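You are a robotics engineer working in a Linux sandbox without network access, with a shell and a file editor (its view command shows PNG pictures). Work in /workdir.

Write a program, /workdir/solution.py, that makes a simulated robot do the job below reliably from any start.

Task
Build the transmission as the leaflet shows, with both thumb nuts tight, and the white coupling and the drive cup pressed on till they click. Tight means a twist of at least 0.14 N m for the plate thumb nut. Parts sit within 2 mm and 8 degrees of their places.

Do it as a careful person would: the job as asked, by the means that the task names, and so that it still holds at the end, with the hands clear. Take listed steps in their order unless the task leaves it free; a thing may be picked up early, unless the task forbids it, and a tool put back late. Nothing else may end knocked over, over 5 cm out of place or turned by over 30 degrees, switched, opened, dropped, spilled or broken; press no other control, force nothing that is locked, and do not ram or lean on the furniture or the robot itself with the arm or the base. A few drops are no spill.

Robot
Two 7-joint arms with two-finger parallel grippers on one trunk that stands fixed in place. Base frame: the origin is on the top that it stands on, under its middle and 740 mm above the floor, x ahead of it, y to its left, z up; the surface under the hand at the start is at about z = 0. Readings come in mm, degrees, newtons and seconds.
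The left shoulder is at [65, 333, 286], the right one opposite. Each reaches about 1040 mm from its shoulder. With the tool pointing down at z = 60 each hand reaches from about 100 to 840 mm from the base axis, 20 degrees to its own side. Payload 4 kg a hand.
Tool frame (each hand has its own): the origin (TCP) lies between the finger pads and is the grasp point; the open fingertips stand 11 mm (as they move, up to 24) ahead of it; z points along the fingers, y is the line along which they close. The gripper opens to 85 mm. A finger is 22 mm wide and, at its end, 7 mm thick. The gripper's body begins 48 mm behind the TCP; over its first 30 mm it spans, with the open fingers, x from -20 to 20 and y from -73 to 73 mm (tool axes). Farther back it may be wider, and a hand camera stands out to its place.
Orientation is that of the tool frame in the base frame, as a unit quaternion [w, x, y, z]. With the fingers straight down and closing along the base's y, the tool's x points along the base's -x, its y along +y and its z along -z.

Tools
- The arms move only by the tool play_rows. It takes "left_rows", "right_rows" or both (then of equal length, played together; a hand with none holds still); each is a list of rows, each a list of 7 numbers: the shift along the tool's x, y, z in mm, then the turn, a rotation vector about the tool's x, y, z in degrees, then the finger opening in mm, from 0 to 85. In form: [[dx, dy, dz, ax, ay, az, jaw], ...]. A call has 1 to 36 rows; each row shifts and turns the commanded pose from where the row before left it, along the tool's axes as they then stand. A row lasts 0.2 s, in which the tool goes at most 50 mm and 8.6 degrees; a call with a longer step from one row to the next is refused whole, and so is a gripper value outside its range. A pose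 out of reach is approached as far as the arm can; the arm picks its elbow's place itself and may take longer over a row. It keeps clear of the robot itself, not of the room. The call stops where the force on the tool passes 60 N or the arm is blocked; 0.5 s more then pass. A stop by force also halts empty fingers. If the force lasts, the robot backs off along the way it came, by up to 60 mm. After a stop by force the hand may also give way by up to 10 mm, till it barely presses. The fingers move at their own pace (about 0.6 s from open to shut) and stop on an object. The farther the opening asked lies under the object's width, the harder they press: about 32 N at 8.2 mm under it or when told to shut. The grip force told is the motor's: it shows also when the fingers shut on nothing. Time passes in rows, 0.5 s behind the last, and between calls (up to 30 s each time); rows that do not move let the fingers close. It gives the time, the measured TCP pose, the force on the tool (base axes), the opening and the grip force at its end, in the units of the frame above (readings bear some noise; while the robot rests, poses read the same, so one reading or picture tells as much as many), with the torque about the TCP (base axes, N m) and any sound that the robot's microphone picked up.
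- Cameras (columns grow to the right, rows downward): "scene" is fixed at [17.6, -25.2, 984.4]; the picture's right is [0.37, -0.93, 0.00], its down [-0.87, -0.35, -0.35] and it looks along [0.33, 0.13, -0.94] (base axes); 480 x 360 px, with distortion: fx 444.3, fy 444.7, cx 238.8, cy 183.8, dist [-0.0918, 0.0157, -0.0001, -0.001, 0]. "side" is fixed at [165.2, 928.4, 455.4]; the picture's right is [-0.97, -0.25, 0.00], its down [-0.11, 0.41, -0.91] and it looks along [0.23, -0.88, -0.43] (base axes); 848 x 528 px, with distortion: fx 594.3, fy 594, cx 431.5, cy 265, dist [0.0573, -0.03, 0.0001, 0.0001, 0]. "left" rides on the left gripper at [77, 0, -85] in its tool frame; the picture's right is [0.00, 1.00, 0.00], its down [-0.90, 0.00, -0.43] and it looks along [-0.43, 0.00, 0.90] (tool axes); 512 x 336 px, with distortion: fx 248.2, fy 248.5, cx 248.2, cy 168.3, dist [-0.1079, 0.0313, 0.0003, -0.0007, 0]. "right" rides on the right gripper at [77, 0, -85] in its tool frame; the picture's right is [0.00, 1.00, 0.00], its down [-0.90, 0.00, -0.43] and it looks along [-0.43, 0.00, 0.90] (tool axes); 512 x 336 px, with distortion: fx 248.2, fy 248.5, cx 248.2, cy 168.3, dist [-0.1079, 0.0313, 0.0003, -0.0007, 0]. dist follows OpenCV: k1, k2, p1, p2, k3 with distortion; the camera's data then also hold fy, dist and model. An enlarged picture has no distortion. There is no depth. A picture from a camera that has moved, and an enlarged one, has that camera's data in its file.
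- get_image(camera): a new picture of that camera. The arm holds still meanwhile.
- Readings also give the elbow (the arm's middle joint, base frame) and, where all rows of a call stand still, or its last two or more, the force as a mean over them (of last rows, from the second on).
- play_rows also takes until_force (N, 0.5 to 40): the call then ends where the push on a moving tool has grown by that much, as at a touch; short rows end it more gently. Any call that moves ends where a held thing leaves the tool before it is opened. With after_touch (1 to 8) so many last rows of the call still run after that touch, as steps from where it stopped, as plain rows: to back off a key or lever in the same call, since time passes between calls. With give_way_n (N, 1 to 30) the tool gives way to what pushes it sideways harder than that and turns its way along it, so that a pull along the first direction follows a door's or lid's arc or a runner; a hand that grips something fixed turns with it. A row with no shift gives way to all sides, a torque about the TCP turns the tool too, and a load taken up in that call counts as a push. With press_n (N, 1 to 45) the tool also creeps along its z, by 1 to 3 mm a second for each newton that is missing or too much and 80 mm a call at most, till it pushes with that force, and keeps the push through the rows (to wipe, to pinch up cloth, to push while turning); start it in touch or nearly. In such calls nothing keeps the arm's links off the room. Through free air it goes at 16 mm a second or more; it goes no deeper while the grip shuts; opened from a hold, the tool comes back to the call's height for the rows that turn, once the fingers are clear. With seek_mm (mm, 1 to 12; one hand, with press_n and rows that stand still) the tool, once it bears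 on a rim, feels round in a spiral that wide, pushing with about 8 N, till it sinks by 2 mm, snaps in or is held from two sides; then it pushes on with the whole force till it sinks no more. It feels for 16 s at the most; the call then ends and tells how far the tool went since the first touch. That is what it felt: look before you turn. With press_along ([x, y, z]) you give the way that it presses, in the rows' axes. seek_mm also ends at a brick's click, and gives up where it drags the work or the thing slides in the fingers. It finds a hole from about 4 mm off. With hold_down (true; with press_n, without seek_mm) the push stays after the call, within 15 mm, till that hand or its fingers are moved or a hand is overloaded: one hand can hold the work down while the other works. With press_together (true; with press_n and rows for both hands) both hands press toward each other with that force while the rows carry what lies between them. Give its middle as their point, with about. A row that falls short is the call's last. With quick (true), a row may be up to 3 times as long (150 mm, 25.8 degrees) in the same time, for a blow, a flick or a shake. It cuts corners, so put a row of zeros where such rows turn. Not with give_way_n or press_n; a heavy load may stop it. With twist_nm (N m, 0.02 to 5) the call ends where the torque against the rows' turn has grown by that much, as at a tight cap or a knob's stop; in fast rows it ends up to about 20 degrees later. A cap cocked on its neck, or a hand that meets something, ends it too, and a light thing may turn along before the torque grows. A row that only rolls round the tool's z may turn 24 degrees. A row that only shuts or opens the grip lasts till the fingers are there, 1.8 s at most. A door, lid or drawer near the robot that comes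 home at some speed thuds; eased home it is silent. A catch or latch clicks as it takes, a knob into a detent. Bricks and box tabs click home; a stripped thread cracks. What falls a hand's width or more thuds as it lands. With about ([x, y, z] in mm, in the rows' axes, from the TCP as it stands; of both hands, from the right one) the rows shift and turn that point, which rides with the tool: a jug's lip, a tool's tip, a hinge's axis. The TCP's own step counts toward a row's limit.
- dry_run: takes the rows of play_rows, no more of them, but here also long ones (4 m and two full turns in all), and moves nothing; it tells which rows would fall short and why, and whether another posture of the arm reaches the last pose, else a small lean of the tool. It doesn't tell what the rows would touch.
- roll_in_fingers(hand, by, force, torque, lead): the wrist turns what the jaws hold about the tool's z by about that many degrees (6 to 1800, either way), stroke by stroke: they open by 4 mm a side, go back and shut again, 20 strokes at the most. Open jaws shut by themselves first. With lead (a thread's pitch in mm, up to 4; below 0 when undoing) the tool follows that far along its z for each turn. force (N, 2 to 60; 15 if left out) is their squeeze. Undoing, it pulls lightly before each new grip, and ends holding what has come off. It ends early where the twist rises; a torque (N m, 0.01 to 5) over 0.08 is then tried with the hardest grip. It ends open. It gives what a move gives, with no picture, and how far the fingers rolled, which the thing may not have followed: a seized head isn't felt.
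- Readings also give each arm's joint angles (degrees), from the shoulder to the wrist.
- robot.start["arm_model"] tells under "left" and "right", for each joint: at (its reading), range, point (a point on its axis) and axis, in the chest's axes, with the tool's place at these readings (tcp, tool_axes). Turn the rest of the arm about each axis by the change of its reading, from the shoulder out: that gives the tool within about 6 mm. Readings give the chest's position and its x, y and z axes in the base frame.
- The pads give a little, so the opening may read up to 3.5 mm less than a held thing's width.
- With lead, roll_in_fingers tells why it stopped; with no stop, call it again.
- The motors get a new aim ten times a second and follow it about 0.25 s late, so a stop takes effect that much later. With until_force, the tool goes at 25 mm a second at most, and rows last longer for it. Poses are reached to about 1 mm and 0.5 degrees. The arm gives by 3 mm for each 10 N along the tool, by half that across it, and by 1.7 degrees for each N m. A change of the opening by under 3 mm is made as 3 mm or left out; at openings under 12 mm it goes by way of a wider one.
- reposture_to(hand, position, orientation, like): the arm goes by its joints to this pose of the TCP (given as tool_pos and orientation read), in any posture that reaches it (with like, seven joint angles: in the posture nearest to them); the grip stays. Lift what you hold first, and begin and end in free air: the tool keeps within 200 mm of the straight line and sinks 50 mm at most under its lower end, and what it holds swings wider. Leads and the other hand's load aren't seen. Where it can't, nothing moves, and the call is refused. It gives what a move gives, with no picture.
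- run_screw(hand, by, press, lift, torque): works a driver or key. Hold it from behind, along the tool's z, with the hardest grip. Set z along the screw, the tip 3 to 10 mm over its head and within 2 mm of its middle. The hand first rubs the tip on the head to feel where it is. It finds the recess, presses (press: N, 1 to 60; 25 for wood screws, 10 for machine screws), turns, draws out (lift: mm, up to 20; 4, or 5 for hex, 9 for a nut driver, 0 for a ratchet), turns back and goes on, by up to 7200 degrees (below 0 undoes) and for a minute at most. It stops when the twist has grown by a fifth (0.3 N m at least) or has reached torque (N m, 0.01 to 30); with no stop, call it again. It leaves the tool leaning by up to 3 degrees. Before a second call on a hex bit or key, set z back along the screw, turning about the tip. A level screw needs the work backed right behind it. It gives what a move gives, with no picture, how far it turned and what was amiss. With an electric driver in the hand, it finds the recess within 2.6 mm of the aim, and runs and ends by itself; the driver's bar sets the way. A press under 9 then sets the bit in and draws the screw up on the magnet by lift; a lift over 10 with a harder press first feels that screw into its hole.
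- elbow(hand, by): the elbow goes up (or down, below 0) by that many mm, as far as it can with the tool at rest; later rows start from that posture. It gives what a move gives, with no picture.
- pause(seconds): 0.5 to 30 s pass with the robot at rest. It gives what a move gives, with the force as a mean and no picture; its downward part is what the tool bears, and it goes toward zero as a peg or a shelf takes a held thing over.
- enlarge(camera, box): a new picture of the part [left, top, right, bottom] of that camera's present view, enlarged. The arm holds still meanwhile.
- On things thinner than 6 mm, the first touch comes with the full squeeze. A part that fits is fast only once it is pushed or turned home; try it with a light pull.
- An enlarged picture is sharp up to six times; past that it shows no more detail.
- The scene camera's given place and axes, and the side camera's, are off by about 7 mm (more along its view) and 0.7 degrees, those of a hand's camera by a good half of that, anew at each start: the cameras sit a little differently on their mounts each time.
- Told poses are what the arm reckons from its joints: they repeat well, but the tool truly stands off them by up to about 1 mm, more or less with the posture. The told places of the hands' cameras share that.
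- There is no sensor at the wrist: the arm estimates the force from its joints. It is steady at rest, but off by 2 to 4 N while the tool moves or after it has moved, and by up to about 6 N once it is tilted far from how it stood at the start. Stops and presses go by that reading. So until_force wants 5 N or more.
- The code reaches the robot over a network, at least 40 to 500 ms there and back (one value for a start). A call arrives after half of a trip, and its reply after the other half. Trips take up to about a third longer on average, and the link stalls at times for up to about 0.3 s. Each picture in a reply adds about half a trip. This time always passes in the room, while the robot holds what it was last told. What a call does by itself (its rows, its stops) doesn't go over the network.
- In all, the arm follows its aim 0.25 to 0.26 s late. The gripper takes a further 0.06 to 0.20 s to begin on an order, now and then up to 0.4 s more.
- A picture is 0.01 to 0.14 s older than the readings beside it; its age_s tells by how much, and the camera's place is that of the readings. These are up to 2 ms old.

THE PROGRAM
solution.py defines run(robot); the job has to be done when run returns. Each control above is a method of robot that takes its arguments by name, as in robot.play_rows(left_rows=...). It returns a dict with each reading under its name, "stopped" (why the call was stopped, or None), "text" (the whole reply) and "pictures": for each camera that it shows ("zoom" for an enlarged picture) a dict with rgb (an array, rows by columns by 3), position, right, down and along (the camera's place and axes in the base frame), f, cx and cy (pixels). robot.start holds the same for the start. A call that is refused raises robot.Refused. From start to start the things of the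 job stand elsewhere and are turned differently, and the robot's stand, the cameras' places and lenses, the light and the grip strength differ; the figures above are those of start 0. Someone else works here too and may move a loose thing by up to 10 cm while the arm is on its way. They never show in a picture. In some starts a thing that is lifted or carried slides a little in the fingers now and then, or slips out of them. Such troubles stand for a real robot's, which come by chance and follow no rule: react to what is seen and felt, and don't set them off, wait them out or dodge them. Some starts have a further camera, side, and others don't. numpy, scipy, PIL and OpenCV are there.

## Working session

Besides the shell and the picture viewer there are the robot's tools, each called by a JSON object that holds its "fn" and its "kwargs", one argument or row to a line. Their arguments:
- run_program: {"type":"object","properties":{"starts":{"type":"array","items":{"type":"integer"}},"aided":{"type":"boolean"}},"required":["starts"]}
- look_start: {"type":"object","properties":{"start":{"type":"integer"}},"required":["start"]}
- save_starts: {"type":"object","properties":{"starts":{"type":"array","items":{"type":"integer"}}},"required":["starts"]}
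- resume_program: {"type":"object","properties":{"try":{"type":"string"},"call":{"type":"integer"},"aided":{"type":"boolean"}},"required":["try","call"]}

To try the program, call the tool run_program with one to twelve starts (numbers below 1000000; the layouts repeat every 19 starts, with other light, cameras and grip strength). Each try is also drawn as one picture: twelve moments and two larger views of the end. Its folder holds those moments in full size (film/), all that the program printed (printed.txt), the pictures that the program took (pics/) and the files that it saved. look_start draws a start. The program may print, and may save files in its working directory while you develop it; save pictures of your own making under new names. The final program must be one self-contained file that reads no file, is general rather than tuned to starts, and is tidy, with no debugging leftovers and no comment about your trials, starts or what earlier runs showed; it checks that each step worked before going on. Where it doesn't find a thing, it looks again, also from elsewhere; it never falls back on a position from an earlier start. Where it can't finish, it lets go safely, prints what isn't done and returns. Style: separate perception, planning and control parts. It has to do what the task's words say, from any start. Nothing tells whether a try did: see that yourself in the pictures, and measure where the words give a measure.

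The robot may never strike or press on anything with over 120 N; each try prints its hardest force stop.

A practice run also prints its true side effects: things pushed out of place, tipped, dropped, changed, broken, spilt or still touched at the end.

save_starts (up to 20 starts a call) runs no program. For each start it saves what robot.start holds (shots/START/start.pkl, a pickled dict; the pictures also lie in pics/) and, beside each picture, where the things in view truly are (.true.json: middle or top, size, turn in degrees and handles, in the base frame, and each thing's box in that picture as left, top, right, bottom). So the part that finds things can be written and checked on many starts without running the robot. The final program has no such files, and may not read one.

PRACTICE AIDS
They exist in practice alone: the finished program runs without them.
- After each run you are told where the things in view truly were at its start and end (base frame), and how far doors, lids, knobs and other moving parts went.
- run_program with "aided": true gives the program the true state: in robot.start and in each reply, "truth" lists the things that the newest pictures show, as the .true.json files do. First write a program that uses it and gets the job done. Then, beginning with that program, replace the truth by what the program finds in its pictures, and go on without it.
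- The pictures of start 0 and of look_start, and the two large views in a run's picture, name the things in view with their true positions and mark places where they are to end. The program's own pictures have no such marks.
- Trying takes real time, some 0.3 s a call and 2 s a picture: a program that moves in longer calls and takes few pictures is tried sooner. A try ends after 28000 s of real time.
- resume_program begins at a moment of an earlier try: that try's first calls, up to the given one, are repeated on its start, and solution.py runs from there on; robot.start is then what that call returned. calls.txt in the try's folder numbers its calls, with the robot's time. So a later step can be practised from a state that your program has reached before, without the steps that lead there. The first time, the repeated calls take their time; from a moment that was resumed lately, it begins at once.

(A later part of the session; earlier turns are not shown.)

{"fn": "run_program", "kwargs": {
  "starts": [53,54,55,56,57,58,59,60,61,62,63,64],
  "aided": true
}}

```text
start 53: the program ran to its end; ended at 11408 s after 3829 calls; force stops 0; side effects: none; picture: runs/020_start53/film.png
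truly, at the start (base frame, mm): transmission base middle [328.0, -12.0, 35.0], turned -102.0 degrees; sealed bearing middle [296.0, 275.0, 18.0], turned -90.0 degrees; sealed bearing middle [296.0, 219.0, 18.0], turned -90.0 degrees; sealed bearing middle [296.0, 163.0, 18.0], turned -90.0 degrees; sealed bearing middle [244.0, 275.0, 18.0], turned -90.0 degrees; sealed bearing middle [244.0, 219.0, 18.0], turned -90.0 degrees; sealed bearing middle [244.0, 163.0, 18.0], turned -90.0 degrees; small gear middle [419.0, 346.0, 28.0], turned 162.0 degrees; idler gear middle [508.0, 295.0, 24.0], turned 178.0 degrees; large gear middle [160.0, 240.0, 28.0], turned 55.0 degrees; pillar sleeve middle [360.0, 138.0, 23.0], turned 114.0 degrees; pillar sleeve middle [241.0, 122.0, 23.0], turned 69.0 degrees; upper plate middle [398.0, -251.0, 19.0], turned -90.0 degrees; plate thumb nut middle [276.0, -163.0, 14.0], turned 78.0 degrees; plate thumb nut middle [289.0, -219.0, 14.0], turned 16.0 degrees; motor coupling middle [245.0, -302.0, 15.0], turned -143.0 degrees
truly, at the end (base frame, mm): transmission base middle [328.0, -12.0, 35.0], turned -102.0 degrees; sealed bearing middle [322.0, -40.0, 24.0], turned -105.0 degrees; sealed bearing middle [296.0, 219.0, 18.0], turned -90.0 degrees; sealed bearing middle [337.0, 26.0, 24.0], turned -99.0 degrees; sealed bearing middle [331.0, -1.0, 24.0], turned -118.0 degrees; sealed bearing middle [244.0, 219.0, 18.0], turned -90.0 degrees; sealed bearing middle [244.0, 163.0, 18.0], turned -90.0 degrees; small gear middle [337.0, 26.0, 46.0], turned 116.0 degrees; idler gear middle [332.0, -1.0, 42.0], turned 133.0 degrees; large gear middle [154.0, 261.0, 24.0], turned 46.0 degrees; pillar sleeve middle [360.0, 138.0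, 23.0], turned 114.0 degrees; pillar sleeve middle [241.0, 122.0, 23.0], turned 69.0 degrees; upper plate middle [398.0, -251.0, 19.0], turned -90.0 degrees; plate thumb nut middle [276.0, -163.0, 14.0], turned 78.0 degrees; plate thumb nut middle [289.0, -219.0, 14.0], turned 16.0 degrees; motor coupling middle [245.0, -302.0, 15.0], turned -143.0 degrees
                                                                                                                                                                                                                                                                                                                                                                                                                                                                                                                                                                                                                                                                                                                                                                                                                                                                                                                                                                                                                                                                                                                                                                                                                                                                                                                                                                                                                                                                                                                                                                                                                                                                                                                                                                                                                                                                                                                                                                                                                                                                                                                        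                                                                         
TROUBLES 17 ['90:lower motor bearing:forced drop', '269:large gear:the large gear is no longer where it was', '304:large gear:forced drop', '370:large gear:the large gear is no longer where it was', '650:large gear:no large gear is in sight', '916:large gear:no large gear is in sight', '1180:large gear:no large gear is in sight', '1444:large gear:no large gear is in sight'] cpu 6640

start 54: the program ran to its end; ended at 1368 s after 745 calls; force stops 0; side effects: none; picture: runs/020_start54/film.png
truly, at the start (base frame, mm): transmission base middle [322.0, -64.0, 35.0], turned -103.0 degrees; sealed bearing middle [296.0, 225.0, 18.0], turned -90.0 degrees; sealed bearing middle [296.0, 169.0, 18.0], turned -90.0 degrees; sealed bearing middle [296.0, 113.0, 18.0], turned -90.0 degrees; sealed bearing middle [244.0, 225.0, 18.0], turned -90.0 degrees; sealed bearing middle [244.0, 169.0, 18.0], turned -90.0 degrees; sealed bearing middle [244.0, 113.0, 18.0], turned -90.0 degrees; small gear middle [224.0, 71.0, 35.0], turned -58.0 degrees; idler gear middle [437.0, 203.0, 31.0], turned -11.0 degrees; large gear middle [527.0, 214.0, 28.0], turned -71.0 degrees; pillar sleeve middle [67.0, 79.0, 16.0], turned 42.0 degrees; pillar sleeve middle [176.0, -170.0, 16.0], turned 162.0 degrees; upper plate middle [398.0, -301.0, 19.0], turned -90.0 degrees; plate thumb nut middle [251.0, -354.0, 14.0], turned -114.0 degrees; plate thumb nut middle [221.0, -283.0, 14.0], turned 103.0 degrees; motor coupling middle [349.0, -206.0, 15.0], turned 174.0 degrees
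truly, at the end (base frame, mm): transmission base middle [322.0, -64.0, 35.0], turned -103.0 degrees; sealed bearing middle [330.0, -26.0, 62.0], turned -106.0 degrees; sealed bearing middle [325.0, -53.0, 24.0], turned -45.0 degrees; sealed bearing middle [331.0, -26.0, 24.0], turned -103.0 degrees; sealed bearing middle [316.0, -93.0, 62.0], turned -117.0 degrees; sealed bearing middle [325.0, -53.0, 62.0], turned -120.0 degrees; sealed bearing middle [316.0, -92.0, 24.0], turned -105.0 degrees; small gear middle [331.0, -26.0, 46.0], turned -58.0 degrees; idler gear middle [325.0, -53.0, 42.0], turned -37.0 degrees; large gear middle [316.0, -93.0, 46.0], turned -116.0 degrees; pillar sleeve middle [306.0, -136.0, 39.0], turned 110.0 degrees; pillar sleeve middle [338.0, 8.0, 39.0], turned -170.0 degrees; upper plate middle [322.0, -64.0, 59.0], turned -102.0 degrees; plate thumb nut middle [306.0, -136.0, 69.0], turned 112.0 degrees; plate thumb nut middle [338.0, 8.0, 69.0], turned -36.0 degrees; motor coupling middle [331.0, -26.0, 74.0], turned -172.0 degrees
                                                                                                                                                                                                                                                                                                                                                                                                                                                                                                                                                                                                                                                                                                                                                                                                                                                                                                                                                                                                                                                                                                                                                                                                                                                                                                                                                                 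                                                                                                                                                                                                                                                                                                                                                                                                                                                                                                                                                                                                                                                                                                                                                                                                                                                                                                                                                               
TROUBLES 4 ['308:sleeve at the axle end:forced drop', '380:upper plate:the right arm was stopped: stopped in row 5 (right hand): the held thi', '577:thumb nut at the axle end:forced drop', '603:thumb nut at the axle end:the thumb nut has been moved'] cpu 222

start 55: the program ran to its end; ended at 2074 s after 1134 calls; force stops 0; side effects: none; picture: runs/020_start55/film.png
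truly, at the start (base frame, mm): transmission base middle [334.0, -8.0, 35.0], turned -80.0 degrees; sealed bearing middle [296.0, 275.0, 18.0], turned -90.0 degrees; sealed bearing middle [296.0, 219.0, 18.0], turned -90.0 degrees; sealed bearing middle [296.0, 163.0, 18.0], turned -90.0 degrees; sealed bearing middle [244.0, 275.0, 18.0], turned -90.0 degrees; sealed bearing middle [244.0, 219.0, 18.0], turned -90.0 degrees; sealed bearing middle [244.0, 163.0, 18.0], turned -90.0 degrees; small gear middle [524.0, 352.0, 28.0], turned 135.0 degrees; idler gear middle [438.0, 143.0, 31.0], turned 87.0 degrees; large gear middle [314.0, 349.0, 28.0], turned 93.0 degrees; pillar sleeve middle [189.0, -48.0, 16.0], turned 56.0 degrees; pillar sleeve middle [444.0, -107.0, 16.0], turned -149.0 degrees; upper plate middle [398.0, -251.0, 19.0], turned -90.0 degrees; plate thumb nut middle [242.0, -53.0, 7.0], turned 24.0 degrees; plate thumb nut middle [34.0, -161.0, 7.0], turned -23.0 degrees; motor coupling middle [231.0, -314.0, 15.0], turned -57.0 degrees
truly, at the end (base frame, mm): transmission base middle [334.0, -8.0, 35.0], turned -80.0 degrees; sealed bearing middle [332.0, 3.0, 24.0], turned -93.0 degrees; sealed bearing middle [339.0, -37.0, 24.0], turned -104.0 degrees; sealed bearing middle [327.0, 30.0, 24.0], turned -104.0 degrees; sealed bearing middle [332.0, 3.0, 62.0], turned -91.0 degrees; sealed bearing middle [339.0, -37.0, 62.0], turned -122.0 degrees; sealed bearing middle [327.0, 30.0, 62.0], turned -105.0 degrees; small gear middle [327.0, 30.0, 46.0], turned 89.0 degrees; idler gear middle [332.0, 3.0, 42.0], turned 147.0 degrees; large gear middle [340.0, -37.0, 46.0], turned 36.0 degrees; pillar sleeve middle [347.0, -81.0, 39.0], turned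 41.0 degrees; pillar sleeve middle [321.0, 64.0, 39.0], turned -149.0 degrees; upper plate middle [334.0, -8.0, 59.0], turned -80.0 degrees; plate thumb nut middle [321.0, 64.0, 69.0], turned -157.0 degrees; plate thumb nut middle [347.0, -81.0, 69.0], turned -145.0 degrees; motor coupling middle [220.0, 59.0, 8.0], turned 60.0 degrees
                                                                                                                                                                                                                                                                                                                                                                                                                                                                                                                                                                                                                                                                                                                                                                                                                                                                                                                                                                                                                                                                                                                                                                                                                                                                                                                                                                                                                                                                                                                                                                                                                                                                                                                                                                                                                                                                                                                                                                                                                                                                                                                                             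                                                                                                                                                                 
TROUBLES 5 ['241:idler gear:forced drop', '349:large gear:the right arm was stopped: stopped in row 4 (right hand): the held thi', '410:sleeve at the motor end:forced drop', '622:thumb nut at the motor end:forced drop', '799:coupling:the coupling is not in its place'] cpu 652

start 56: the program ran to its end; ended at 1763 s after 964 calls; force stops 1, the hardest at 62 N; side effects: none; picture: runs/020_start56/film.png
truly, at the start (base frame, mm): transmission base middle [299.0, 33.0, 35.0], turned -89.0 degrees; sealed bearing middle [246.0, 325.0, 18.0], turned -90.0 degrees; sealed bearing middle [246.0, 269.0, 18.0], turned -90.0 degrees; sealed bearing middle [246.0, 213.0, 18.0], turned -90.0 degrees; sealed bearing middle [194.0, 325.0, 18.0], turned -90.0 degrees; sealed bearing middle [194.0, 269.0, 18.0], turned -90.0 degrees; sealed bearing middle [194.0, 213.0, 18.0], turned -90.0 degrees; small gear middle [339.0, 384.0, 28.0], turned -23.0 degrees; idler gear middle [163.0, 142.0, 24.0], turned -175.0 degrees; large gear middle [177.0, 72.0, 28.0], turned -61.0 degrees; pillar sleeve middle [344.0, 260.0, 23.0], turned -8.0 degrees; pillar sleeve middle [442.0, 298.0, 16.0], turned 17.0 degrees; upper plate middle [348.0, -201.0, 19.0], turned -90.0 degrees; plate thumb nut middle [224.0, -316.0, 7.0], turned -154.0 degrees; plate thumb nut middle [177.0, -168.0, 14.0], turned -73.0 degrees; motor coupling middle [174.0, -285.0, 15.0], turned 179.0 degrees
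truly, at the end (base frame, mm): transmission base middle [323.0, 101.0, 35.0], turned -75.0 degrees; sealed bearing middle [313.0, 139.0, 24.0], turned -89.0 degrees; sealed bearing middle [313.0, 139.0, 62.0], turned -90.0 degrees; sealed bearing middle [321.0, 112.0, 24.0], turned -90.0 degrees; sealed bearing middle [332.0, 74.0, 62.0], turned -91.0 degrees; sealed bearing middle [331.0, 74.0, 24.0], turned -120.0 degrees; sealed bearing middle [321.0, 112.0, 62.0], turned -5.0 degrees; small gear middle [314.0, 139.0, 46.0], turned -30.0 degrees; idler gear middle [321.0, 112.0, 42.0], turned -175.0 degrees; large gear middle [331.0, 74.0, 46.0], turned -61.0 degrees; pillar sleeve middle [304.0, 173.0, 39.0], turned 6.0 degrees; pillar sleeve middle [343.0, 31.0, 39.0], turned 2.0 degrees; upper plate middle [323.0, 102.0, 59.0], turned -75.0 degrees; plate thumb nut middle [303.0, 173.0, 69.0], turned 84.0 degrees; plate thumb nut middle [343.0, 30.0, 69.0], turned 148.0 degrees; motor coupling middle [314.0, 139.0, 74.0], turned 16.0 degrees
                                                                                                                                                                                                                                                                                                                                                                                                                                                                                                                                                                                                                                                                                                                                                                                                                                                                                                                                                                                                                                                                                                                                                                                                                                                                                                                                                                                   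                                                                                                                                                                                                                                                                                                                                                                                                                                                                                                                                                                                                                                                                                                                                                                                    
TROUBLES 9 ['124:lower idler bearing:forced drop', '188:lower axle bearing:forced drop', '253:small gear:forced drop', '713:coupling:the coupling is not in its place', '744:coupling:the coupling is not in its place', '775:coupling:the coupling is not in its place', '842:coupling:the left arm was stopped: stopped (left hand): the force on the tool p', '890:coupling:the base is no longer where it was'] cpu 395

start 57: the program ran to its end; ended at 1981 s after 975 calls; force stops 0; side effects: none; picture: runs/020_start57/film.png
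truly, at the start (base frame, mm): transmission base middle [336.0, 82.0, 35.0], turned -87.0 degrees; sealed bearing middle [296.0, 375.0, 18.0], turned -90.0 degrees; sealed bearing middle [296.0, 319.0, 18.0], turned -90.0 degrees; sealed bearing middle [296.0, 263.0, 18.0], turned -90.0 degrees; sealed bearing middle [244.0, 375.0, 18.0], turned -90.0 degrees; sealed bearing middle [244.0, 319.0, 18.0], turned -90.0 degrees; sealed bearing middle [244.0, 263.0, 18.0], turned -90.0 degrees; small gear middle [530.0, 352.0, 28.0], turned -75.0 degrees; idler gear middle [178.0, 469.0, 24.0], turned 87.0 degrees; large gear middle [376.0, 227.0, 35.0], turned -164.0 degrees; pillar sleeve middle [205.0, 227.0, 23.0], turned 164.0 degrees; pillar sleeve middle [105.0, 228.0, 16.0], turned 18.0 degrees; upper plate middle [398.0, -151.0, 19.0], turned -90.0 degrees; plate thumb nut middle [205.0, -18.0, 7.0], turned 27.0 degrees; plate thumb nut middle [184.0, 85.0, 7.0], turned -22.0 degrees; motor coupling middle [242.0, 47.0, 8.0], turned 118.0 degrees
truly, at the end (base frame, mm): transmission base middle [336.0, 82.0, 35.0], turned -87.0 degrees; sealed bearing middle [337.0, 54.0, 62.0], turned -150.0 degrees; sealed bearing middle [334.0, 122.0, 24.0], turned -103.0 degrees; sealed bearing middle [335.0, 93.0, 24.0], turned -105.0 degrees; sealed bearing middle [335.0, 93.0, 62.0], turned -105.0 degrees; sealed bearing middle [337.0, 54.0, 24.0], turned -104.0 degrees; sealed bearing middle [335.0, 122.0, 62.0], turned -102.0 degrees; small gear middle [335.0, 122.0, 46.0], turned 22.0 degrees; idler gear middle [335.0, 93.0, 42.0], turned 74.0 degrees; large gear middle [337.0, 54.0, 46.0], turned -165.0 degrees; pillar sleeve middle [332.0, 156.0, 39.0],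 turned 148.0 degrees; upper plate middle [336.0, 82.0, 59.0], turned -88.0 degrees; plate thumb nut middle [333.0, 156.0, 69.0], turned -109.0 degrees; plate thumb nut middle [339.0, 8.0, 69.0], turned -174.0 degrees; motor coupling middle [335.0, 122.0, 74.0], turned -15.0 degrees; drive cup middle [337.0, 54.0, 78.0], turned -71.0 degrees
                                                                                                                                                                                                                                                                                                                                                                                                                                                                                                                                                                                                                                                                                                                                                                                                                                                                                                                                                                                                                                                                                                                                                                                                                                                                                                                                                                                                                                                                                                                                                                                                                                                                                                                                                                                                                                                                                                                                                                                                                                                                                                                                        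                                                                                                  
TROUBLES 16 ['182:small gear:forced drop', '231:small gear:the small gear lies otherwise than it seemed', '280:idler gear:forced drop', '325:idler gear:the idler gear is not in its place', '373:large gear:forced drop', '498:upper plate:forced drop', '783:coupling:forced drop', '852:coupling:the coupling lies otherwise than it seemed'] cpu 378

start 58: the program ran to its end; ended at 2157 s after 888 calls; force stops 0; side effects: none; picture: runs/020_start58/film.png
truly, at the start (base frame, mm): transmission base middle [361.0, 41.0, 35.0], turned -82.0 degrees; sealed bearing middle [284.0, 319.0, 18.0], turned -91.0 degrees; sealed bearing middle [283.0, 263.0, 18.0], turned -91.0 degrees; sealed bearing middle [281.0, 207.0, 18.0], turned -91.0 degrees; sealed bearing middle [232.0, 320.0, 18.0], turned -91.0 degrees; sealed bearing middle [231.0, 265.0, 18.0], turned -91.0 degrees; sealed bearing middle [229.0, 209.0, 18.0], turned -91.0 degrees; small gear middle [259.0, 413.0, 28.0], turned -150.0 degrees; idler gear middle [168.0, 386.0, 24.0], turned 119.0 degrees; large gear middle [463.0, 358.0, 24.0], turned -168.0 degrees; pillar sleeve middle [237.0, 143.0, 8.0], turned -179.0 degrees; pillar sleeve middle [238.0, -34.0, 16.0], turned -88.0 degrees; upper plate middle [398.0, -201.0, 19.0], turned -90.0 degrees; plate thumb nut middle [190.0, 59.0, 7.0], turned -26.0 degrees; plate thumb nut middle [446.0, -82.0, 7.0], turned 80.0 degrees; motor coupling middle [244.0, -224.0, 15.0], turned 125.0 degrees
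truly, at the end (base frame, mm): transmission base middle [361.0, 41.0, 35.0], turned -82.0 degrees; sealed bearing middle [355.0, 79.0, 24.0], turned -105.0 degrees; sealed bearing middle [283.0, 263.0, 18.0], turned -91.0 degrees; sealed bearing middle [240.0, 117.0, 4.0], turned -163.0 degrees; sealed bearing middle [360.0, 51.0, 24.0], turned -91.0 degrees; sealed bearing middle [365.0, 12.0, 24.0], turned -122.0 degrees; sealed bearing middle [229.0, 209.0, 18.0], turned -91.0 degrees; small gear middle [356.0, 79.0, 46.0], turned 11.0 degrees; idler gear middle [360.0, 51.0, 42.0], turned 74.0 degrees; large gear middle [365.0, 12.0, 46.0], turned -100.0 degrees; pillar sleeve middle [372.0, -33.0, 40.0], turned -4.0 degrees; pillar sleeve middle [350.0, 113.0, 40.0], turned -56.0 degrees; upper plate middle [443.0, -33.0, 13.0], turned -83.0 degrees; plate thumb nut middle [190.0, 59.0, 7.0], turned -26.0 degrees; plate thumb nut middle [439.0, -78.0, 7.0], turned 80.0 degrees; motor coupling middle [244.0, -224.0, 15.0], turned 125.0 degrees
                                                                                                                                                                                                                                                                                                                                                                                                                                                                                                                                                                                                                                                                                                                                                                                                                                                                                                                                                                                                                                                                                                                                                                                                                                                                                                                                                                                   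                                                                                                                                                                                                                                                                                                                                                                                                                                                                                                                                                                                                                                                                                                                                                                                                                                                                        
TROUBLES 7 ['149:lower axle bearing:forced drop', '215:small gear:forced drop', '367:large gear:forced drop', '415:large gear:the large gear lies otherwise than it seemed', '499:sleeve at the axle end:forced drop', '564:upper plate:forced drop', "580:upper plate:the upper plate can't be gripped where it seems to lie"] cpu 677

start 59: the program ran to its end; ended at 1699 s after 778 calls; force stops 0; side effects: none; picture: runs/020_start59/film.png
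truly, at the start (base frame, mm): transmission base middle [284.0, 24.0, 35.0], turned -99.0 degrees; sealed bearing middle [246.0, 325.0, 18.0], turned -90.0 degrees; sealed bearing middle [246.0, 269.0, 18.0], turned -90.0 degrees; sealed bearing middle [246.0, 213.0, 18.0], turned -90.0 degrees; sealed bearing middle [194.0, 325.0, 18.0], turned -90.0 degrees; sealed bearing middle [194.0, 269.0, 18.0], turned -90.0 degrees; sealed bearing middle [194.0, 213.0, 18.0], turned -90.0 degrees; small gear middle [233.0, 398.0, 28.0], turned 37.0 degrees; idler gear middle [466.0, 284.0, 24.0], turned 146.0 degrees; large gear middle [67.0, 173.0, 28.0], turned 155.0 degrees; pillar sleeve middle [137.0, 136.0, 16.0], turned -19.0 degrees; pillar sleeve middle [306.0, 358.0, 23.0], turned 95.0 degrees; upper plate middle [348.0, -201.0, 19.0], turned -90.0 degrees; plate thumb nut middle [187.0, -60.0, 7.0], turned 127.0 degrees; plate thumb nut middle [174.0, -261.0, 14.0], turned 14.0 degrees; motor coupling middle [397.0, -11.0, 8.0], turned -34.0 degrees
truly, at the end (base frame, mm): transmission base middle [283.0, 24.0, 35.0], turned -99.0 degrees; sealed bearing middle [279.0, -5.0, 62.0], turned -88.0 degrees; sealed bearing middle [289.0, 63.0, 24.0], turned -108.0 degrees; sealed bearing middle [285.0, 35.0, 24.0], turned -105.0 degrees; sealed bearing middle [285.0, 35.0, 62.0], turned -76.0 degrees; sealed bearing middle [279.0, -5.0, 24.0], turned -105.0 degrees; sealed bearing middle [289.0, 63.0, 62.0], turned -108.0 degrees; small gear middle [289.0, 63.0, 46.0], turned 72.0 degrees; idler gear middle [286.0, 35.0, 42.0], turned 101.0 degrees; large gear middle [279.0, -5.0, 46.0], turned 125.0 degrees; pillar sleeve middle [296.0, 97.0, 39.0], turned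 -34.0 degrees; pillar sleeve middle [271.0, -49.0, 39.0], turned -9.0 degrees; upper plate middle [283.0, 25.0, 59.0], turned -99.0 degrees; plate thumb nut middle [295.0, 97.0, 69.0], turned -17.0 degrees; plate thumb nut middle [272.0, -49.0, 69.0], turned -121.0 degrees; motor coupling middle [289.0, 63.0, 74.0], turned -36.0 degrees
                                                                                                                                                                                                                                                                                                                                                                                                                                                                                                                                                                                                                                                                                                                                                                                                                                                                                                                                                                                                                                                                                                                                                                                                                                                                                                                                                                                                                                                                                                                                                                                                                                                                                                                                                                                                                                                                                                                                                                                                                                                                                                                                            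                                                                                                                                                                                                                                                     
TROUBLES 5 ['92:lower motor bearing:forced drop', '213:small gear:forced drop', '403:upper plate:forced drop', '572:thumb nut at the motor end:forced drop', '698:drive cup:forced drop'] cpu 321

start 60: the program ran to its end; ended at 2623 s after 1488 calls; force stops 0; side effects: none; picture: runs/020_start60/film.png
truly, at the start (base frame, mm): transmission base middle [304.0, 122.0, 35.0], turned -86.0 degrees; sealed bearing middle [218.0, 408.0, 18.0], turned -89.0 degrees; sealed bearing middle [219.0, 352.0, 18.0], turned -89.0 degrees; sealed bearing middle [220.0, 296.0, 18.0], turned -89.0 degrees; sealed bearing middle [166.0, 407.0, 18.0], turned -89.0 degrees; sealed bearing middle [167.0, 351.0, 18.0], turned -89.0 degrees; sealed bearing middle [168.0, 295.0, 18.0], turned -89.0 degrees; small gear middle [129.0, 275.0, 35.0], turned -55.0 degrees; idler gear middle [312.0, 430.0, 31.0], turned -34.0 degrees; large gear middle [269.0, 491.0, 28.0], turned -10.0 degrees; pillar sleeve middle [395.0, 151.0, 16.0], turned 175.0 degrees; pillar sleeve middle [236.0, 234.0, 8.0], turned -178.0 degrees; upper plate middle [348.0, -101.0, 19.0], turned -90.0 degrees; plate thumb nut middle [263.0, -37.0, 14.0], turned -102.0 degrees; plate thumb nut middle [162.0, -191.0, 14.0], turned -146.0 degrees; motor coupling middle [223.0, 212.0, 8.0], turned 100.0 degrees
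truly, at the end (base frame, mm): transmission base middle [304.0, 122.0, 35.0], turned -86.0 degrees; sealed bearing middle [306.0, 92.0, 24.0], turned -72.0 degrees; sealed bearing middle [303.0, 133.0, 24.0], turned -89.0 degrees; sealed bearing middle [301.0, 161.0, 24.0], turned -92.0 degrees; sealed bearing middle [166.0, 407.0, 18.0], turned -89.0 degrees; sealed bearing middle [167.0, 351.0, 18.0], turned -89.0 degrees; sealed bearing middle [302.0, 161.0, 67.0], turned -105.0 degrees; small gear middle [302.0, 161.0, 46.0], turned -99.0 degrees; idler gear middle [303.0, 133.0, 42.0], turned -19.0 degrees; large gear middle [306.0, 92.0, 46.0], turned -101.0 degrees; pillar sleeve middle [299.0, 195.0, 40.0], turned -124.0 degrees; pillar sleeve middle [309.0, 48.0, 40.0], turned -137.0 degrees; upper plate middle [304.0, 122.0, 59.0], turned -86.0 degrees; plate thumb nut middle [263.0, -37.0, 14.0], turned -102.0 degrees; plate thumb nut middle [162.0, -191.0, 14.0], turned -146.0 degrees; motor coupling middle [223.0, 212.0, 8.0], turned 100.0 degrees
                                                                                                                                                                                                                                                                                                                                                                                                                                                                                                                                                                                                                                                                                                                                                                                                                                                                                                                                                                                                                                                                                                                                                                                                                                                                                                                                                                      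                                                                                                                                                                                                                                                                                                                                                                                                                                                                                                                                                                                                                                                                                                                                                                   
TROUBLES 19 ['228:idler gear:forced drop', '494:upper plate:forced drop', "510:upper plate:the upper plate can't be gripped where it seems to lie", '560:upper plate:the upper plate has been moved', '683:upper motor bearing:the bearing is not in its place', '731:upper motor bearing:the bearing is not in its place', '790:upper motor bearing:the bearing is not in its place', '837:upper motor bearing:the bearing is not in its place'] cpu 691

start 61: the program ran to its end; ended at 10788 s after 4077 calls; force stops 0; side effects: none; picture: runs/020_start61/film.png
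truly, at the start (base frame, mm): transmission base middle [283.0, 25.0, 35.0], turned -97.0 degrees; sealed bearing middle [246.0, 325.0, 18.0], turned -90.0 degrees; sealed bearing middle [246.0, 269.0, 18.0], turned -90.0 degrees; sealed bearing middle [246.0, 213.0, 18.0], turned -90.0 degrees; sealed bearing middle [194.0, 325.0, 18.0], turned -90.0 degrees; sealed bearing middle [194.0, 269.0, 18.0], turned -90.0 degrees; sealed bearing middle [194.0, 213.0, 18.0], turned -90.0 degrees; small gear middle [155.0, 77.0, 28.0], turned -36.0 degrees; idler gear middle [195.0, 419.0, 24.0], turned -93.0 degrees; large gear middle [333.0, 237.0, 35.0], turned 96.0 degrees; pillar sleeve middle [118.0, 123.0, 16.0], turned 43.0 degrees; pillar sleeve middle [507.0, 298.0, 16.0], turned 128.0 degrees; upper plate middle [348.0, -201.0, 19.0], turned -90.0 degrees; plate thumb nut middle [225.0, -292.0, 14.0], turned -27.0 degrees; plate thumb nut middle [236.0, -230.0, 14.0], turned 178.0 degrees; motor coupling middle [380.0, -36.0, 8.0], turned -107.0 degrees
truly, at the end (base frame, mm): transmission base middle [283.0, 25.0, 35.0], turned -97.0 degrees; sealed bearing middle [287.0, 64.0, 29.0], turned -117.0 degrees; sealed bearing middle [246.0, 269.0, 18.0], turned -90.0 degrees; sealed bearing middle [284.0, 37.0, 24.0], turned -105.0 degrees; sealed bearing middle [194.0, 325.0, 18.0], turned -90.0 degrees; sealed bearing middle [279.0, -3.0, 24.0], turned -105.0 degrees; sealed bearing middle [194.0, 213.0, 18.0], turned -90.0 degrees; small gear middle [334.0, 53.0, 23.0], turned -145.0 degrees; idler gear middle [195.0, 419.0, 24.0], turned -93.0 degrees; large gear middle [333.0, 237.0, 35.0], turned 96.0 degrees; pillar sleeve middle [118.0, 123.0,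 16.0], turned 43.0 degrees; pillar sleeve middle [507.0, 298.0, 16.0], turned 128.0 degrees; upper plate middle [348.0, -201.0, 19.0], turned -90.0 degrees; plate thumb nut middle [225.0, -292.0, 14.0], turned -27.0 degrees; plate thumb nut middle [236.0, -230.0, 14.0], turned 178.0 degrees; motor coupling middle [380.0, -36.0, 8.0], turned -107.0 degrees
                                                                                                                                                                                                                                                                                                                                                                                                                                                                                                                                                                                                                                                                                                                                                                                                                                                                                                                                                                                                                                                                                                                                                                                                                                                                                                                                                                                                                                                                                                                                                                                                                                                                                                                                                                                                                                                                                                                                                                                                                                                                                                                         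                                                                                              
TROUBLES 16 ['184:small gear:forced drop', '459:small gear:no small gear is in sight', '717:small gear:no small gear is in sight', '980:small gear:no small gear is in sight', '1238:small gear:no small gear is in sight', '1496:small gear:no small gear is in sight', '1754:small gear:no small gear is in sight', '2012:small gear:no small gear is in sight'] cpu 5910

start 62: the program ran to its end; ended at 1538 s after 870 calls; force stops 0; side effects: none; picture: runs/020_start62/film.png
truly, at the start (base frame, mm): transmission base middle [320.0, -11.0, 35.0], turned -87.0 degrees; sealed bearing middle [277.0, 277.0, 18.0], turned -87.0 degrees; sealed bearing middle [280.0, 221.0, 18.0], turned -87.0 degrees; sealed bearing middle [283.0, 165.0, 18.0], turned -87.0 degrees; sealed bearing middle [225.0, 275.0, 18.0], turned -87.0 degrees; sealed bearing middle [228.0, 219.0, 18.0], turned -87.0 degrees; sealed bearing middle [231.0, 163.0, 18.0], turned -87.0 degrees; small gear middle [138.0, 287.0, 11.0], turned -87.0 degrees; idler gear middle [403.0, 320.0, 31.0], turned 97.0 degrees; large gear middle [198.0, -86.0, 28.0], turned -44.0 degrees; pillar sleeve middle [493.0, 308.0, 16.0], turned 83.0 degrees; pillar sleeve middle [203.0, 24.0, 16.0], turned -48.0 degrees; upper plate middle [398.0, -251.0, 19.0], turned -90.0 degrees; plate thumb nut middle [434.0, 33.0, 7.0], turned 152.0 degrees; plate thumb nut middle [241.0, -309.0, 14.0], turned 70.0 degrees; motor coupling middle [99.0, -261.0, 8.0], turned -21.0 degrees
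truly, at the end (base frame, mm): transmission base middle [320.0, -11.0, 35.0], turned -87.0 degrees; sealed bearing middle [320.0, 0.0, 24.0], turned -103.0 degrees; sealed bearing middle [280.0, 221.0, 18.0], turned -87.0 degrees; sealed bearing middle [317.0, 27.0, 24.0], turned -102.0 degrees; sealed bearing middle [321.0, -41.0, 24.0], turned -118.0 degrees; sealed bearing middle [228.0, 219.0, 18.0], turned -87.0 degrees; sealed bearing middle [231.0, 163.0, 18.0], turned -87.0 degrees; small gear middle [317.0, 27.0, 46.0], turned -116.0 degrees; idler gear middle [320.0, -1.0, 42.0], turned 64.0 degrees; large gear middle [321.0, -41.0, 46.0], turned -28.0 degrees; pillar sleeve middle [316.0, 62.0, 40.0], turned 38.0 degrees; pillar sleeve middle [324.0, -85.0, 40.0], turned -42.0 degrees; upper plate middle [408.0, 2.0, 4.0], turned -86.0 degrees; plate thumb nut middle [444.0, 35.0, 7.0], turned 155.0 degrees; plate thumb nut middle [241.0, -309.0, 14.0], turned 70.0 degrees; motor coupling middle [99.0, -261.0, 8.0], turned -21.0 degrees
                                                                                                                                                                                                                                                                                                                                                                                                                                                                                                                                                                                                                                                                                                                                                                                                                                                                                                                                                                                                                                                                                                                                                                                                                                                                                                                                                                                   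                                                                                                                                                                                                                                                                                                                                                                                                                                                                                                                                                                                                                                                                                         
TROUBLES 8 ['216:small gear:the small gear lies otherwise than it seemed', '244:small gear:reposture_to was refused: it found no way there; nothing moved', '272:small gear:reposture_to was refused: it found no way there; nothing moved', '300:small gear:reposture_to was refused: it found no way there; nothing moved', '352:idler gear:forced drop', '479:sleeve at the axle end:forced drop', '545:upper plate:forced drop', "561:upper plate:the upper plate can't be gripped where it seems to lie"] cpu 358

start 63: the program ran to its end; ended at 1898 s after 983 calls; force stops 0; side effects: none; picture: runs/020_start63/film.png
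truly, at the start (base frame, mm): transmission base middle [316.0, 44.0, 35.0], turned -82.0 degrees; sealed bearing middle [296.0, 325.0, 18.0], turned -90.0 degrees; sealed bearing middle [296.0, 269.0, 18.0], turned -90.0 degrees; sealed bearing middle [296.0, 213.0, 18.0], turned -90.0 degrees; sealed bearing middle [244.0, 325.0, 18.0], turned -90.0 degrees; sealed bearing middle [244.0, 269.0, 18.0], turned -90.0 degrees; sealed bearing middle [244.0, 213.0, 18.0], turned -90.0 degrees; small gear middle [98.0, 213.0, 28.0], turned -15.0 degrees; idler gear middle [521.0, 329.0, 24.0], turned 58.0 degrees; large gear middle [189.0, 2.0, 28.0], turned -19.0 degrees; pillar sleeve middle [383.0, 345.0, 23.0], turned 16.0 degrees; pillar sleeve middle [227.0, 99.0, 16.0], turned -179.0 degrees; upper plate middle [398.0, -201.0, 19.0], turned -90.0 degrees; plate thumb nut middle [520.0, -203.0, 7.0], turned 70.0 degrees; plate thumb nut middle [135.0, -74.0, 7.0], turned -59.0 degrees; motor coupling middle [415.0, -34.0, 8.0], turned -179.0 degrees
truly, at the end (base frame, mm): transmission base middle [315.0, 44.0, 35.0], turned -82.0 degrees; sealed bearing middle [314.0, 54.0, 24.0], turned -73.0 degrees; sealed bearing middle [320.0, 15.0, 62.0], turned -96.0 degrees; sealed bearing middle [310.0, 82.0, 24.0], turned -105.0 degrees; sealed bearing middle [320.0, 15.0, 24.0], turned -105.0 degrees; sealed bearing middle [314.0, 54.0, 62.0], turned -104.0 degrees; sealed bearing middle [310.0, 82.0, 62.0], turned -103.0 degrees; idler gear middle [314.0, 54.0, 42.0], turned 14.0 degrees; large gear middle [320.0, 15.0, 46.0], turned -3.0 degrees; pillar sleeve middle [305.0, 117.0, 39.0], turned -12.0 degrees; pillar sleeve middle [326.0, -30.0, 39.0], turned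 -163.0 degrees; upper plate middle [315.0, 44.0, 59.0], turned -82.0 degrees; plate thumb nut middle [326.0, -30.0, 69.0], turned -86.0 degrees; plate thumb nut middle [305.0, 117.0, 69.0], turned -175.0 degrees; motor coupling middle [310.0, 82.0, 74.0], turned -170.0 degrees; drive cup middle [320.0, 15.0, 78.0], turned -67.0 degrees
                                                                                                                                                                                                                                                                                                                                                                                                                                                                                                                                                                                                                                                                                                                                                                                                                                                                                                                                                                                                                                                                                                                                                                                                                                                                                                                                                                                                                                                                                                                                                                                                                                                                                                                                                                                                                                                                                                                                                                                                                                                                                                                                             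                                                                                                                                                                                                                                                          
TROUBLES 4 ['362:upper plate:forced drop', '432:upper idler bearing:forced drop', '674:coupling:the coupling is not in its place', '705:coupling:the coupling is not in its place'] cpu 503

start 64: the program ran to its end; ended at 4964 s after 935 calls; force stops 0; side effects: none; picture: runs/020_start64/film.png
truly, at the start (base frame, mm): transmission base middle [284.0, -80.0, 35.0], turned -90.0 degrees; sealed bearing middle [246.0, 225.0, 18.0], turned -90.0 degrees; sealed bearing middle [246.0, 169.0, 18.0], turned -90.0 degrees; sealed bearing middle [246.0, 113.0, 18.0], turned -90.0 degrees; sealed bearing middle [194.0, 225.0, 18.0], turned -90.0 degrees; sealed bearing middle [194.0, 169.0, 18.0], turned -90.0 degrees; sealed bearing middle [194.0, 113.0, 18.0], turned -90.0 degrees; small gear middle [431.0, 176.0, 28.0], turned -42.0 degrees; idler gear middle [186.0, 3.0, 24.0], turned -135.0 degrees; large gear middle [102.0, 100.0, 28.0], turned 33.0 degrees; pillar sleeve middle [363.0, 92.0, 23.0], turned -75.0 degrees; pillar sleeve middle [62.0, 233.0, 16.0], turned 103.0 degrees; upper plate middle [348.0, -301.0, 19.0], turned -90.0 degrees; plate thumb nut middle [185.0, -153.0, 7.0], turned -38.0 degrees; plate thumb nut middle [396.0, -121.0, 7.0], turned 12.0 degrees; motor coupling middle [103.0, -222.0, 8.0], turned -16.0 degrees
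truly, at the end (base frame, mm): transmission base middle [285.0, -80.0, 35.0], turned -90.0 degrees; sealed bearing middle [285.0, -109.0, 24.0], turned -119.0 degrees; sealed bearing middle [284.0, -69.0, 63.0], turned -105.0 degrees; sealed bearing middle [285.0, -41.0, 24.0], turned -121.0 degrees; sealed bearing middle [285.0, -69.0, 24.0], turned -105.0 degrees; sealed bearing middle [285.0, -109.0, 63.0], turned -117.0 degrees; sealed bearing middle [284.0, -41.0, 63.0], turned -104.0 degrees; small gear middle [285.0, -41.0, 46.0], turned -42.0 degrees; idler gear middle [285.0, -69.0, 42.0], turned -150.0 degrees; large gear middle [285.0, -109.0, 46.0], turned -18.0 degrees; pillar sleeve middle [284.0, -154.0, 40.0], turned 51.0 degrees; upper plate middle [284.0, -80.0, 59.0], turned -90.0 degrees; plate thumb nut middle [185.0, -153.0, 7.0], turned -38.0 degrees; plate thumb nut middle [284.0, -6.0, 70.0], turned 177.0 degrees; motor coupling middle [103.0, -222.0, 8.0], turned -16.0 degrees; drive cup middle [268.0, -336.0, 18.0], turned -90.0 degrees
                                                                                                                                                                                                                                                                                                                                                                                                                                                                                                                                                                                                                                                                                                                                                                                                                                                                                                                                                                                                                                                                                                                                                                                                                                                                                                                                                                   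                                                                                                                                                                                                                                                                                                                                                                                                                                                                                                                                                                                              
TROUBLES 20 ['233:large gear:the right arm was stopped: stopped in row 5 (right hand): the held thi', '297:sleeve at the motor end:forced drop', '399:sleeve at the axle end:the sleeve lies otherwise than it seemed', '405:sleeve at the axle end:the sleeve lies otherwise than it seemed', '432:sleeve at the axle end:forced drop', '606:thumb nut at the motor end:the thumb nut has been moved', '635:thumb nut at the motor end:the right arm was stopped: stopped in row 3 (right hand): the held thi', '665:thumb nut at the motor end:the right arm was stopped: stopped in row 6 (right hand): the held thi'] cpu 314
```

```bash
cd /workdir; for s in 54 55 56 57 59 63; do echo "== $s"; awk '/PLAN coupling/{f=1} f' runs/020_start$s/printed.txt | grep -v -E "  (base|hand|there|seat|again) |^ +$|TROUBLES" | cut -c1-170 | head -24; done
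```

```text
== 54
[703 t1321] PLAN coupling 1.1s left from [ 351.11 -205.27   15.03] lean 0 tilt 0 w 16 open 32 cost 0.0 
[726 t1345]   touch coupling over 4.9 [-0.08 -0.31] F [-0.7  0.2  1.4]
[727 t1346]   touch coupling over 4.2 [-0.08 -0.31] F [-2.   2.   7.6]
[729 t1349] VISIT coupling 0.7s left
[734 t1354]   slot d158 0.1s coupling misfit [1.01 7.42 3.7 ] s0.49 truth[motor coupling d[ 1.4   0.42 -0.36] tilt4]
[738 t1361]   .. play_rows  snap None
[744 t1365]   slot d160 0.1s coupling misfit [0.8  0.36 2.57] s0.50 truth[motor coupling d[ 1.51 -0.2   0.41] tilt3]
The transmission is built.
== 55
[768 t1423] PLAN coupling 0.5s left from [ 231.06 -312.44   14.1 ] lean 0 tilt 0 w 16 open 32 cost 0.1 
[791 t1449]   touch coupling over 5.1 [ 0.49 -0.53] F [-2.   0.8  2.1]
[792 t1451]   touch coupling over 4.6 [ 0.66 -0.62] F [-2.3  0.9  7. ]
[794 t1453] VISIT coupling 0.6s left
[799 t1457]   slot d167 0.1s coupling misfit [3.05 0.06 3.48] s0.13 
coupling: the coupling is not in its place
[815 t1479]   over d169 37.8s 12 views; missing ['coupling'] new 
[858 t1547]   over d171 54.6s 32 views; missing [] new coupling [341.  17.  71.] L114 s0.33 T;
[864 t1595] PLAN coupling 52.3s right from [340.23  18.52  71.91] lean 114 tilt 60 w 16 open 32 cost 8.5 RELAY
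[883 t1652] PLAN coupling 6.9s right from [220.  80.   8.] lean 90 tilt 60 w 16 open 32 cost 8.0 RELAY
[902 t1683] PLAN coupling 7.9s right from [240. -80.   8.] lean 90 tilt 75 w 16 open 32 cost 8.6 RELAY
[921 t1714] PLAN coupling 7.1s right from [240.   0.   8.] lean 90 tilt 90 w 16 open 32 cost 7.8 RELAY
[940 t1748] PLAN coupling 7.6s right from [220.  60.   8.] lean 90 tilt 75 w 16 open 32 cost 8.6 RELAY
[959 t1780] PLAN coupling 6.6s right from [240.   0.   8.] lean 90 tilt 90 w 16 open 32 cost 7.8 RELAY
[978 t1811] PLAN coupling 7.9s right from [220.  60.   8.] lean 90 tilt 75 w 16 open 32 cost 8.6 RELAY
[997 t1842] PLAN coupling 6.5s right from [240.   0.   8.] lean 90 tilt 90 w 16 open 32 cost 7.8 RELAY
[1017 t1874] PLAN coupling 7.7s right from [220.  60.   8.] lean 90 tilt 75 w 16 open 32 cost 8.6 RELAY
[1037 t1906] PLAN coupling 6.8s right from [240.   0.   8.] lean 90 tilt 90 w 16 open 32 cost 7.8 RELAY
[1056 t1937] PLAN coupling 8.7s right from [220.  60.   8.] lean 90 tilt 75 w 16 open 32 cost 8.6 RELAY
[1075 t1969] PLAN coupling 7.7s right from [240.   0.   8.] lean 90 tilt 90 w 16 open 32 cost 7.8 RELAY
[1095 t2003] PLAN coupling 8.8s right from [220.  60.   8.] lean 90 tilt 75 w 16 open 32 cost 8.6 RELAY
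[1114 t2035] PLAN coupling 7.6s right from [240.   0.   8.] lean 90 tilt 90 w 16 open 32 cost 7.8 RELAY
Giving up: the coupling can't be fitted
Not done: coupling
== 56
[671 t1304] PLAN coupling 3.8s left from [ 172.87 -285.15   13.9 ] lean 0 tilt -15 w 16 open 32 cost 4.8 
[694 t1340]   touch coupling over 5.7 [ 0.16 -0.3 ] F [0.1 1.  4.4]
[695 t1341]   touch coupling over 5.3 [ 0.29 -0.55] F [-0.8  0.6  6.8]
[697 t1343] VISIT coupling 0.8s left
[702 t1349]   slot d154 0.1s coupling misfit [0.44 6.86 3.3 ] s0.46 truth[motor coupling d[-0.67  1.8   0.36] tilt3]
[707 t1356]   .. play_rows  snap None
[713 t1360]   slot d156 0.1s coupling misfit [2.07 0.75 0.45] s0.38 truth[motor coupling d[0.27 2.92 2.17] tilt0]
coupling: the coupling is not in its place
[713 t1360] PLAN coupling 1.0s left from [298.27  74.92  76.17] lean 0 tilt 0 w 16 open 32 cost 0.1 
[725 t1372]   .. play_rows  pop None
[736 t1381]   touch coupling over 5.9 [ 0.52 -0.03] F [ 1.  -0.6  3.9]
[737 t1382]   touch coupling over 4.9 [ 0.59 -0.16] F [ 0.3 -0.6  7.4]
[739 t1385] VISIT coupling 0.9s left
[744 t1389]   slot d164 0.1s coupling misfit [2.13 7.84 2.48] s0.38 truth[motor coupling d[0.12 1.8  0.05] tilt3]
coupling: the coupling is not in its place
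[744 t1389] PLAN coupling 1.5s left from [298.12  74.8   82.05] lean 3 tilt 0 w 16 open 32 cost 0.1 
[767 t1411]   touch coupling over 4.8 [ 0.39 -0.69] F [1.4 1.1 4.5]
[768 t1412]   touch coupling over 4.6 [ 0.49 -0.19] F [1.3 0.9 6.8]
[770 t1415] VISIT coupling 0.8s left
[775 t1419]   slot d172 0.1s coupling misfit [ 4.08 -0.37  3.88] s0.12 
coupling: the coupling is not in its place
[791 t1439]   over d174 34.7s 12 views; missing [] new coupling [314.  92.  72.] L179 s0.35 T;
[797 t1488] PLAN coupling 53.2s left from [314.26  91.98  71.7 ] lean 179 tilt 140 w 16 open 32 cost 16.7 RELAY
[817 t1552] PLAN coupling 6.2s left from [ 260. -140.   15.] lean 90 tilt 60 w 16 open 32 cost 12.5 RELAY
== 57
[762 t1596] PLAN coupling 0.9s left from [241.32  48.87   6.77] lean 0 tilt 0 w 16 open 32 cost 1.0 
[780 t1616] FORCED DROP coupling [334.89 121.47 105.47]
coupling: forced drop
[799 t1640]   over d169 3.4s 12 views; missing [] new coupling [464. 133.   8.] L89 s0.51 T;
[805 t1664] PLAN coupling 6.1s left from [464.24 132.46   8.36] lean 89 tilt -90 w 16 open 32 cost 15.3 RELAY
[826 t1712] PLAN coupling 8.6s left from [240.   0.   8.] lean 90 tilt 75 w 16 open 32 cost 9.0 RELAY
[845 t1752] PLAN coupling 2.1s right from [300. -80.  15.] lean 90 tilt 40 w 16 open 32 cost 9.5 
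coupling: the coupling lies otherwise than it seemed
[852 t1765] PLAN coupling 8.4s right from [296.2  -77.59  14.94] lean 98 tilt 60 w 16 open 32 cost 14.6 RELAY
coupling: the coupling lies otherwise than it seemed
[858 t1783] PLAN coupling 2.1s right from [298.73 -78.94  15.15] lean 90 tilt 40 w 16 open 32 cost 8.1 
coupling: the coupling lies otherwise than it seemed
[864 t1794] PLAN coupling 9.3s right from [296.48 -77.58  14.9 ] lean 99 tilt 60 w 16 open 32 cost 14.6 RELAY
coupling: the coupling lies otherwise than it seemed
[870 t1813] PLAN coupling 2.0s right from [299.12 -79.2   14.93] lean 89 tilt 40 w 16 open 32 cost 8.1 
coupling: the coupling lies otherwise than it seemed
[876 t1824] PLAN coupling 8.5s right from [296.38 -77.68  15.02] lean 99 tilt 60 w 16 open 32 cost 14.6 RELAY
coupling: the coupling lies otherwise than it seemed
[882 t1842] PLAN coupling 1.8s right from [298.99 -79.08  15.16] lean 90 tilt 40 w 16 open 32 cost 8.1 
coupling: the coupling lies otherwise than it seemed
[888 t1853] PLAN coupling 8.8s right from [296.42 -77.61  15.03] lean 99 tilt 60 w 16 open 32 cost 14.6 RELAY
coupling: the coupling lies otherwise than it seemed
[894 t1871] PLAN coupling 1.8s right from [299.23 -79.21  14.83] lean 89 tilt 40 w 16 open 32 cost 8.1 
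[917 t1908]   touch coupling over 6.0 [0.77 0.21] F [-0.8  0.5  1.2]
== 59
[735 t1630] PLAN coupling 1.2s left from [397.17 -10.46   7.27] lean 0 tilt 0 w 16 open 32 cost 1.0 
[758 t1670]   touch coupling over 5.4 [ 0.67 -0.81] F [-1.8 -1.3  2.7]
[759 t1671]   touch coupling over 4.8 [ 0.47 -0.61] F [-1.7 -1.   7.4]
[761 t1674] VISIT coupling 0.5s left
[766 t1678]   slot d160 0.1s coupling misfit [1.15 8.45 6.65] s0.43 truth[motor coupling d[-0.14  0.59 -0.09] tilt8]
[771 t1687]   .. play_rows  snap None
[777 t1692]   slot d162 0.1s coupling misfit [0.44 0.49 0.58] s0.45 truth[sealed bearing d[ 0.66  0.33 11.69] tilt0] truth[motor coupling d[ 0.66  0.33 -0.31] tilt0]
The transmission is built.
== 63
[642 t1200] PLAN coupling 0.9s left from [415.48 -34.55   7.42] lean 0 tilt 0 w 16 open 32 cost 0.1 
[666 t1223]   touch coupling over 6.5 [ 0.18 -0.25] F [-0.2  0.9  2.3]
[667 t1224]   touch coupling over 5.4 [ 0.08 -0.15] F [-0.7  1.6  7.6]
[669 t1227] VISIT coupling 0.6s left
[674 t1231]   slot d153 0.1s coupling misfit [1.38 8.88 3.32] s0.32 truth[motor coupling d[-0.46 -0.14  0.73] tilt6]
coupling: the coupling is not in its place
[674 t1231] PLAN coupling 0.8s left from [309.54  80.86  82.73] lean 3 tilt 0 w 16 open 32 cost 0.1 
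[697 t1251]   touch coupling over 4.4 [-0.21  0.27] F [-0.3  0.2  3.4]
[698 t1252]   touch coupling over 3.6 [-0.11  0.27] F [-1.2  0.8  7.7]
[700 t1255] VISIT coupling 0.7s left
[705 t1259]   slot d161 0.1s coupling misfit [4.69 0.69 2.7 ] s0.13 
coupling: the coupling is not in its place
[721 t1279]   over d163 31.0s 12 views; missing ['coupling'] new 
[764 t1344]   over d165 71.0s 32 views; missing ['coupling'] new 
[781 t1399]   over d166 6.0s 12 views; missing ['coupling'] new 
[797 t1428]   over d167 10.3s 12 views; missing ['coupling'] new 
[813 t1460]   over d169 20.4s 12 views; missing ['coupling'] new 
[829 t1520]   over d171 31.9s 12 views; missing ['coupling'] new 
[847 t1574]   over d172 17.7s 12 views; missing ['coupling'] new 
[865 t1623]   over d173 7.3s 12 views; missing ['coupling'] new 
[881 t1652]   over d174 14.3s 12 views; missing ['coupling'] new 
[897 t1689]   over d176 30.6s 12 views; missing ['coupling'] new 
[913 t1740]   over d178 17.8s 12 views; missing [] new coupling [287.  96.  71.] L89 s0.40 T;
[919 t1776] PLAN coupling 47.7s right from [287.15  96.29  70.89] lean 90 tilt 50 w 16 open 32 cost 7.6 RELAY
```

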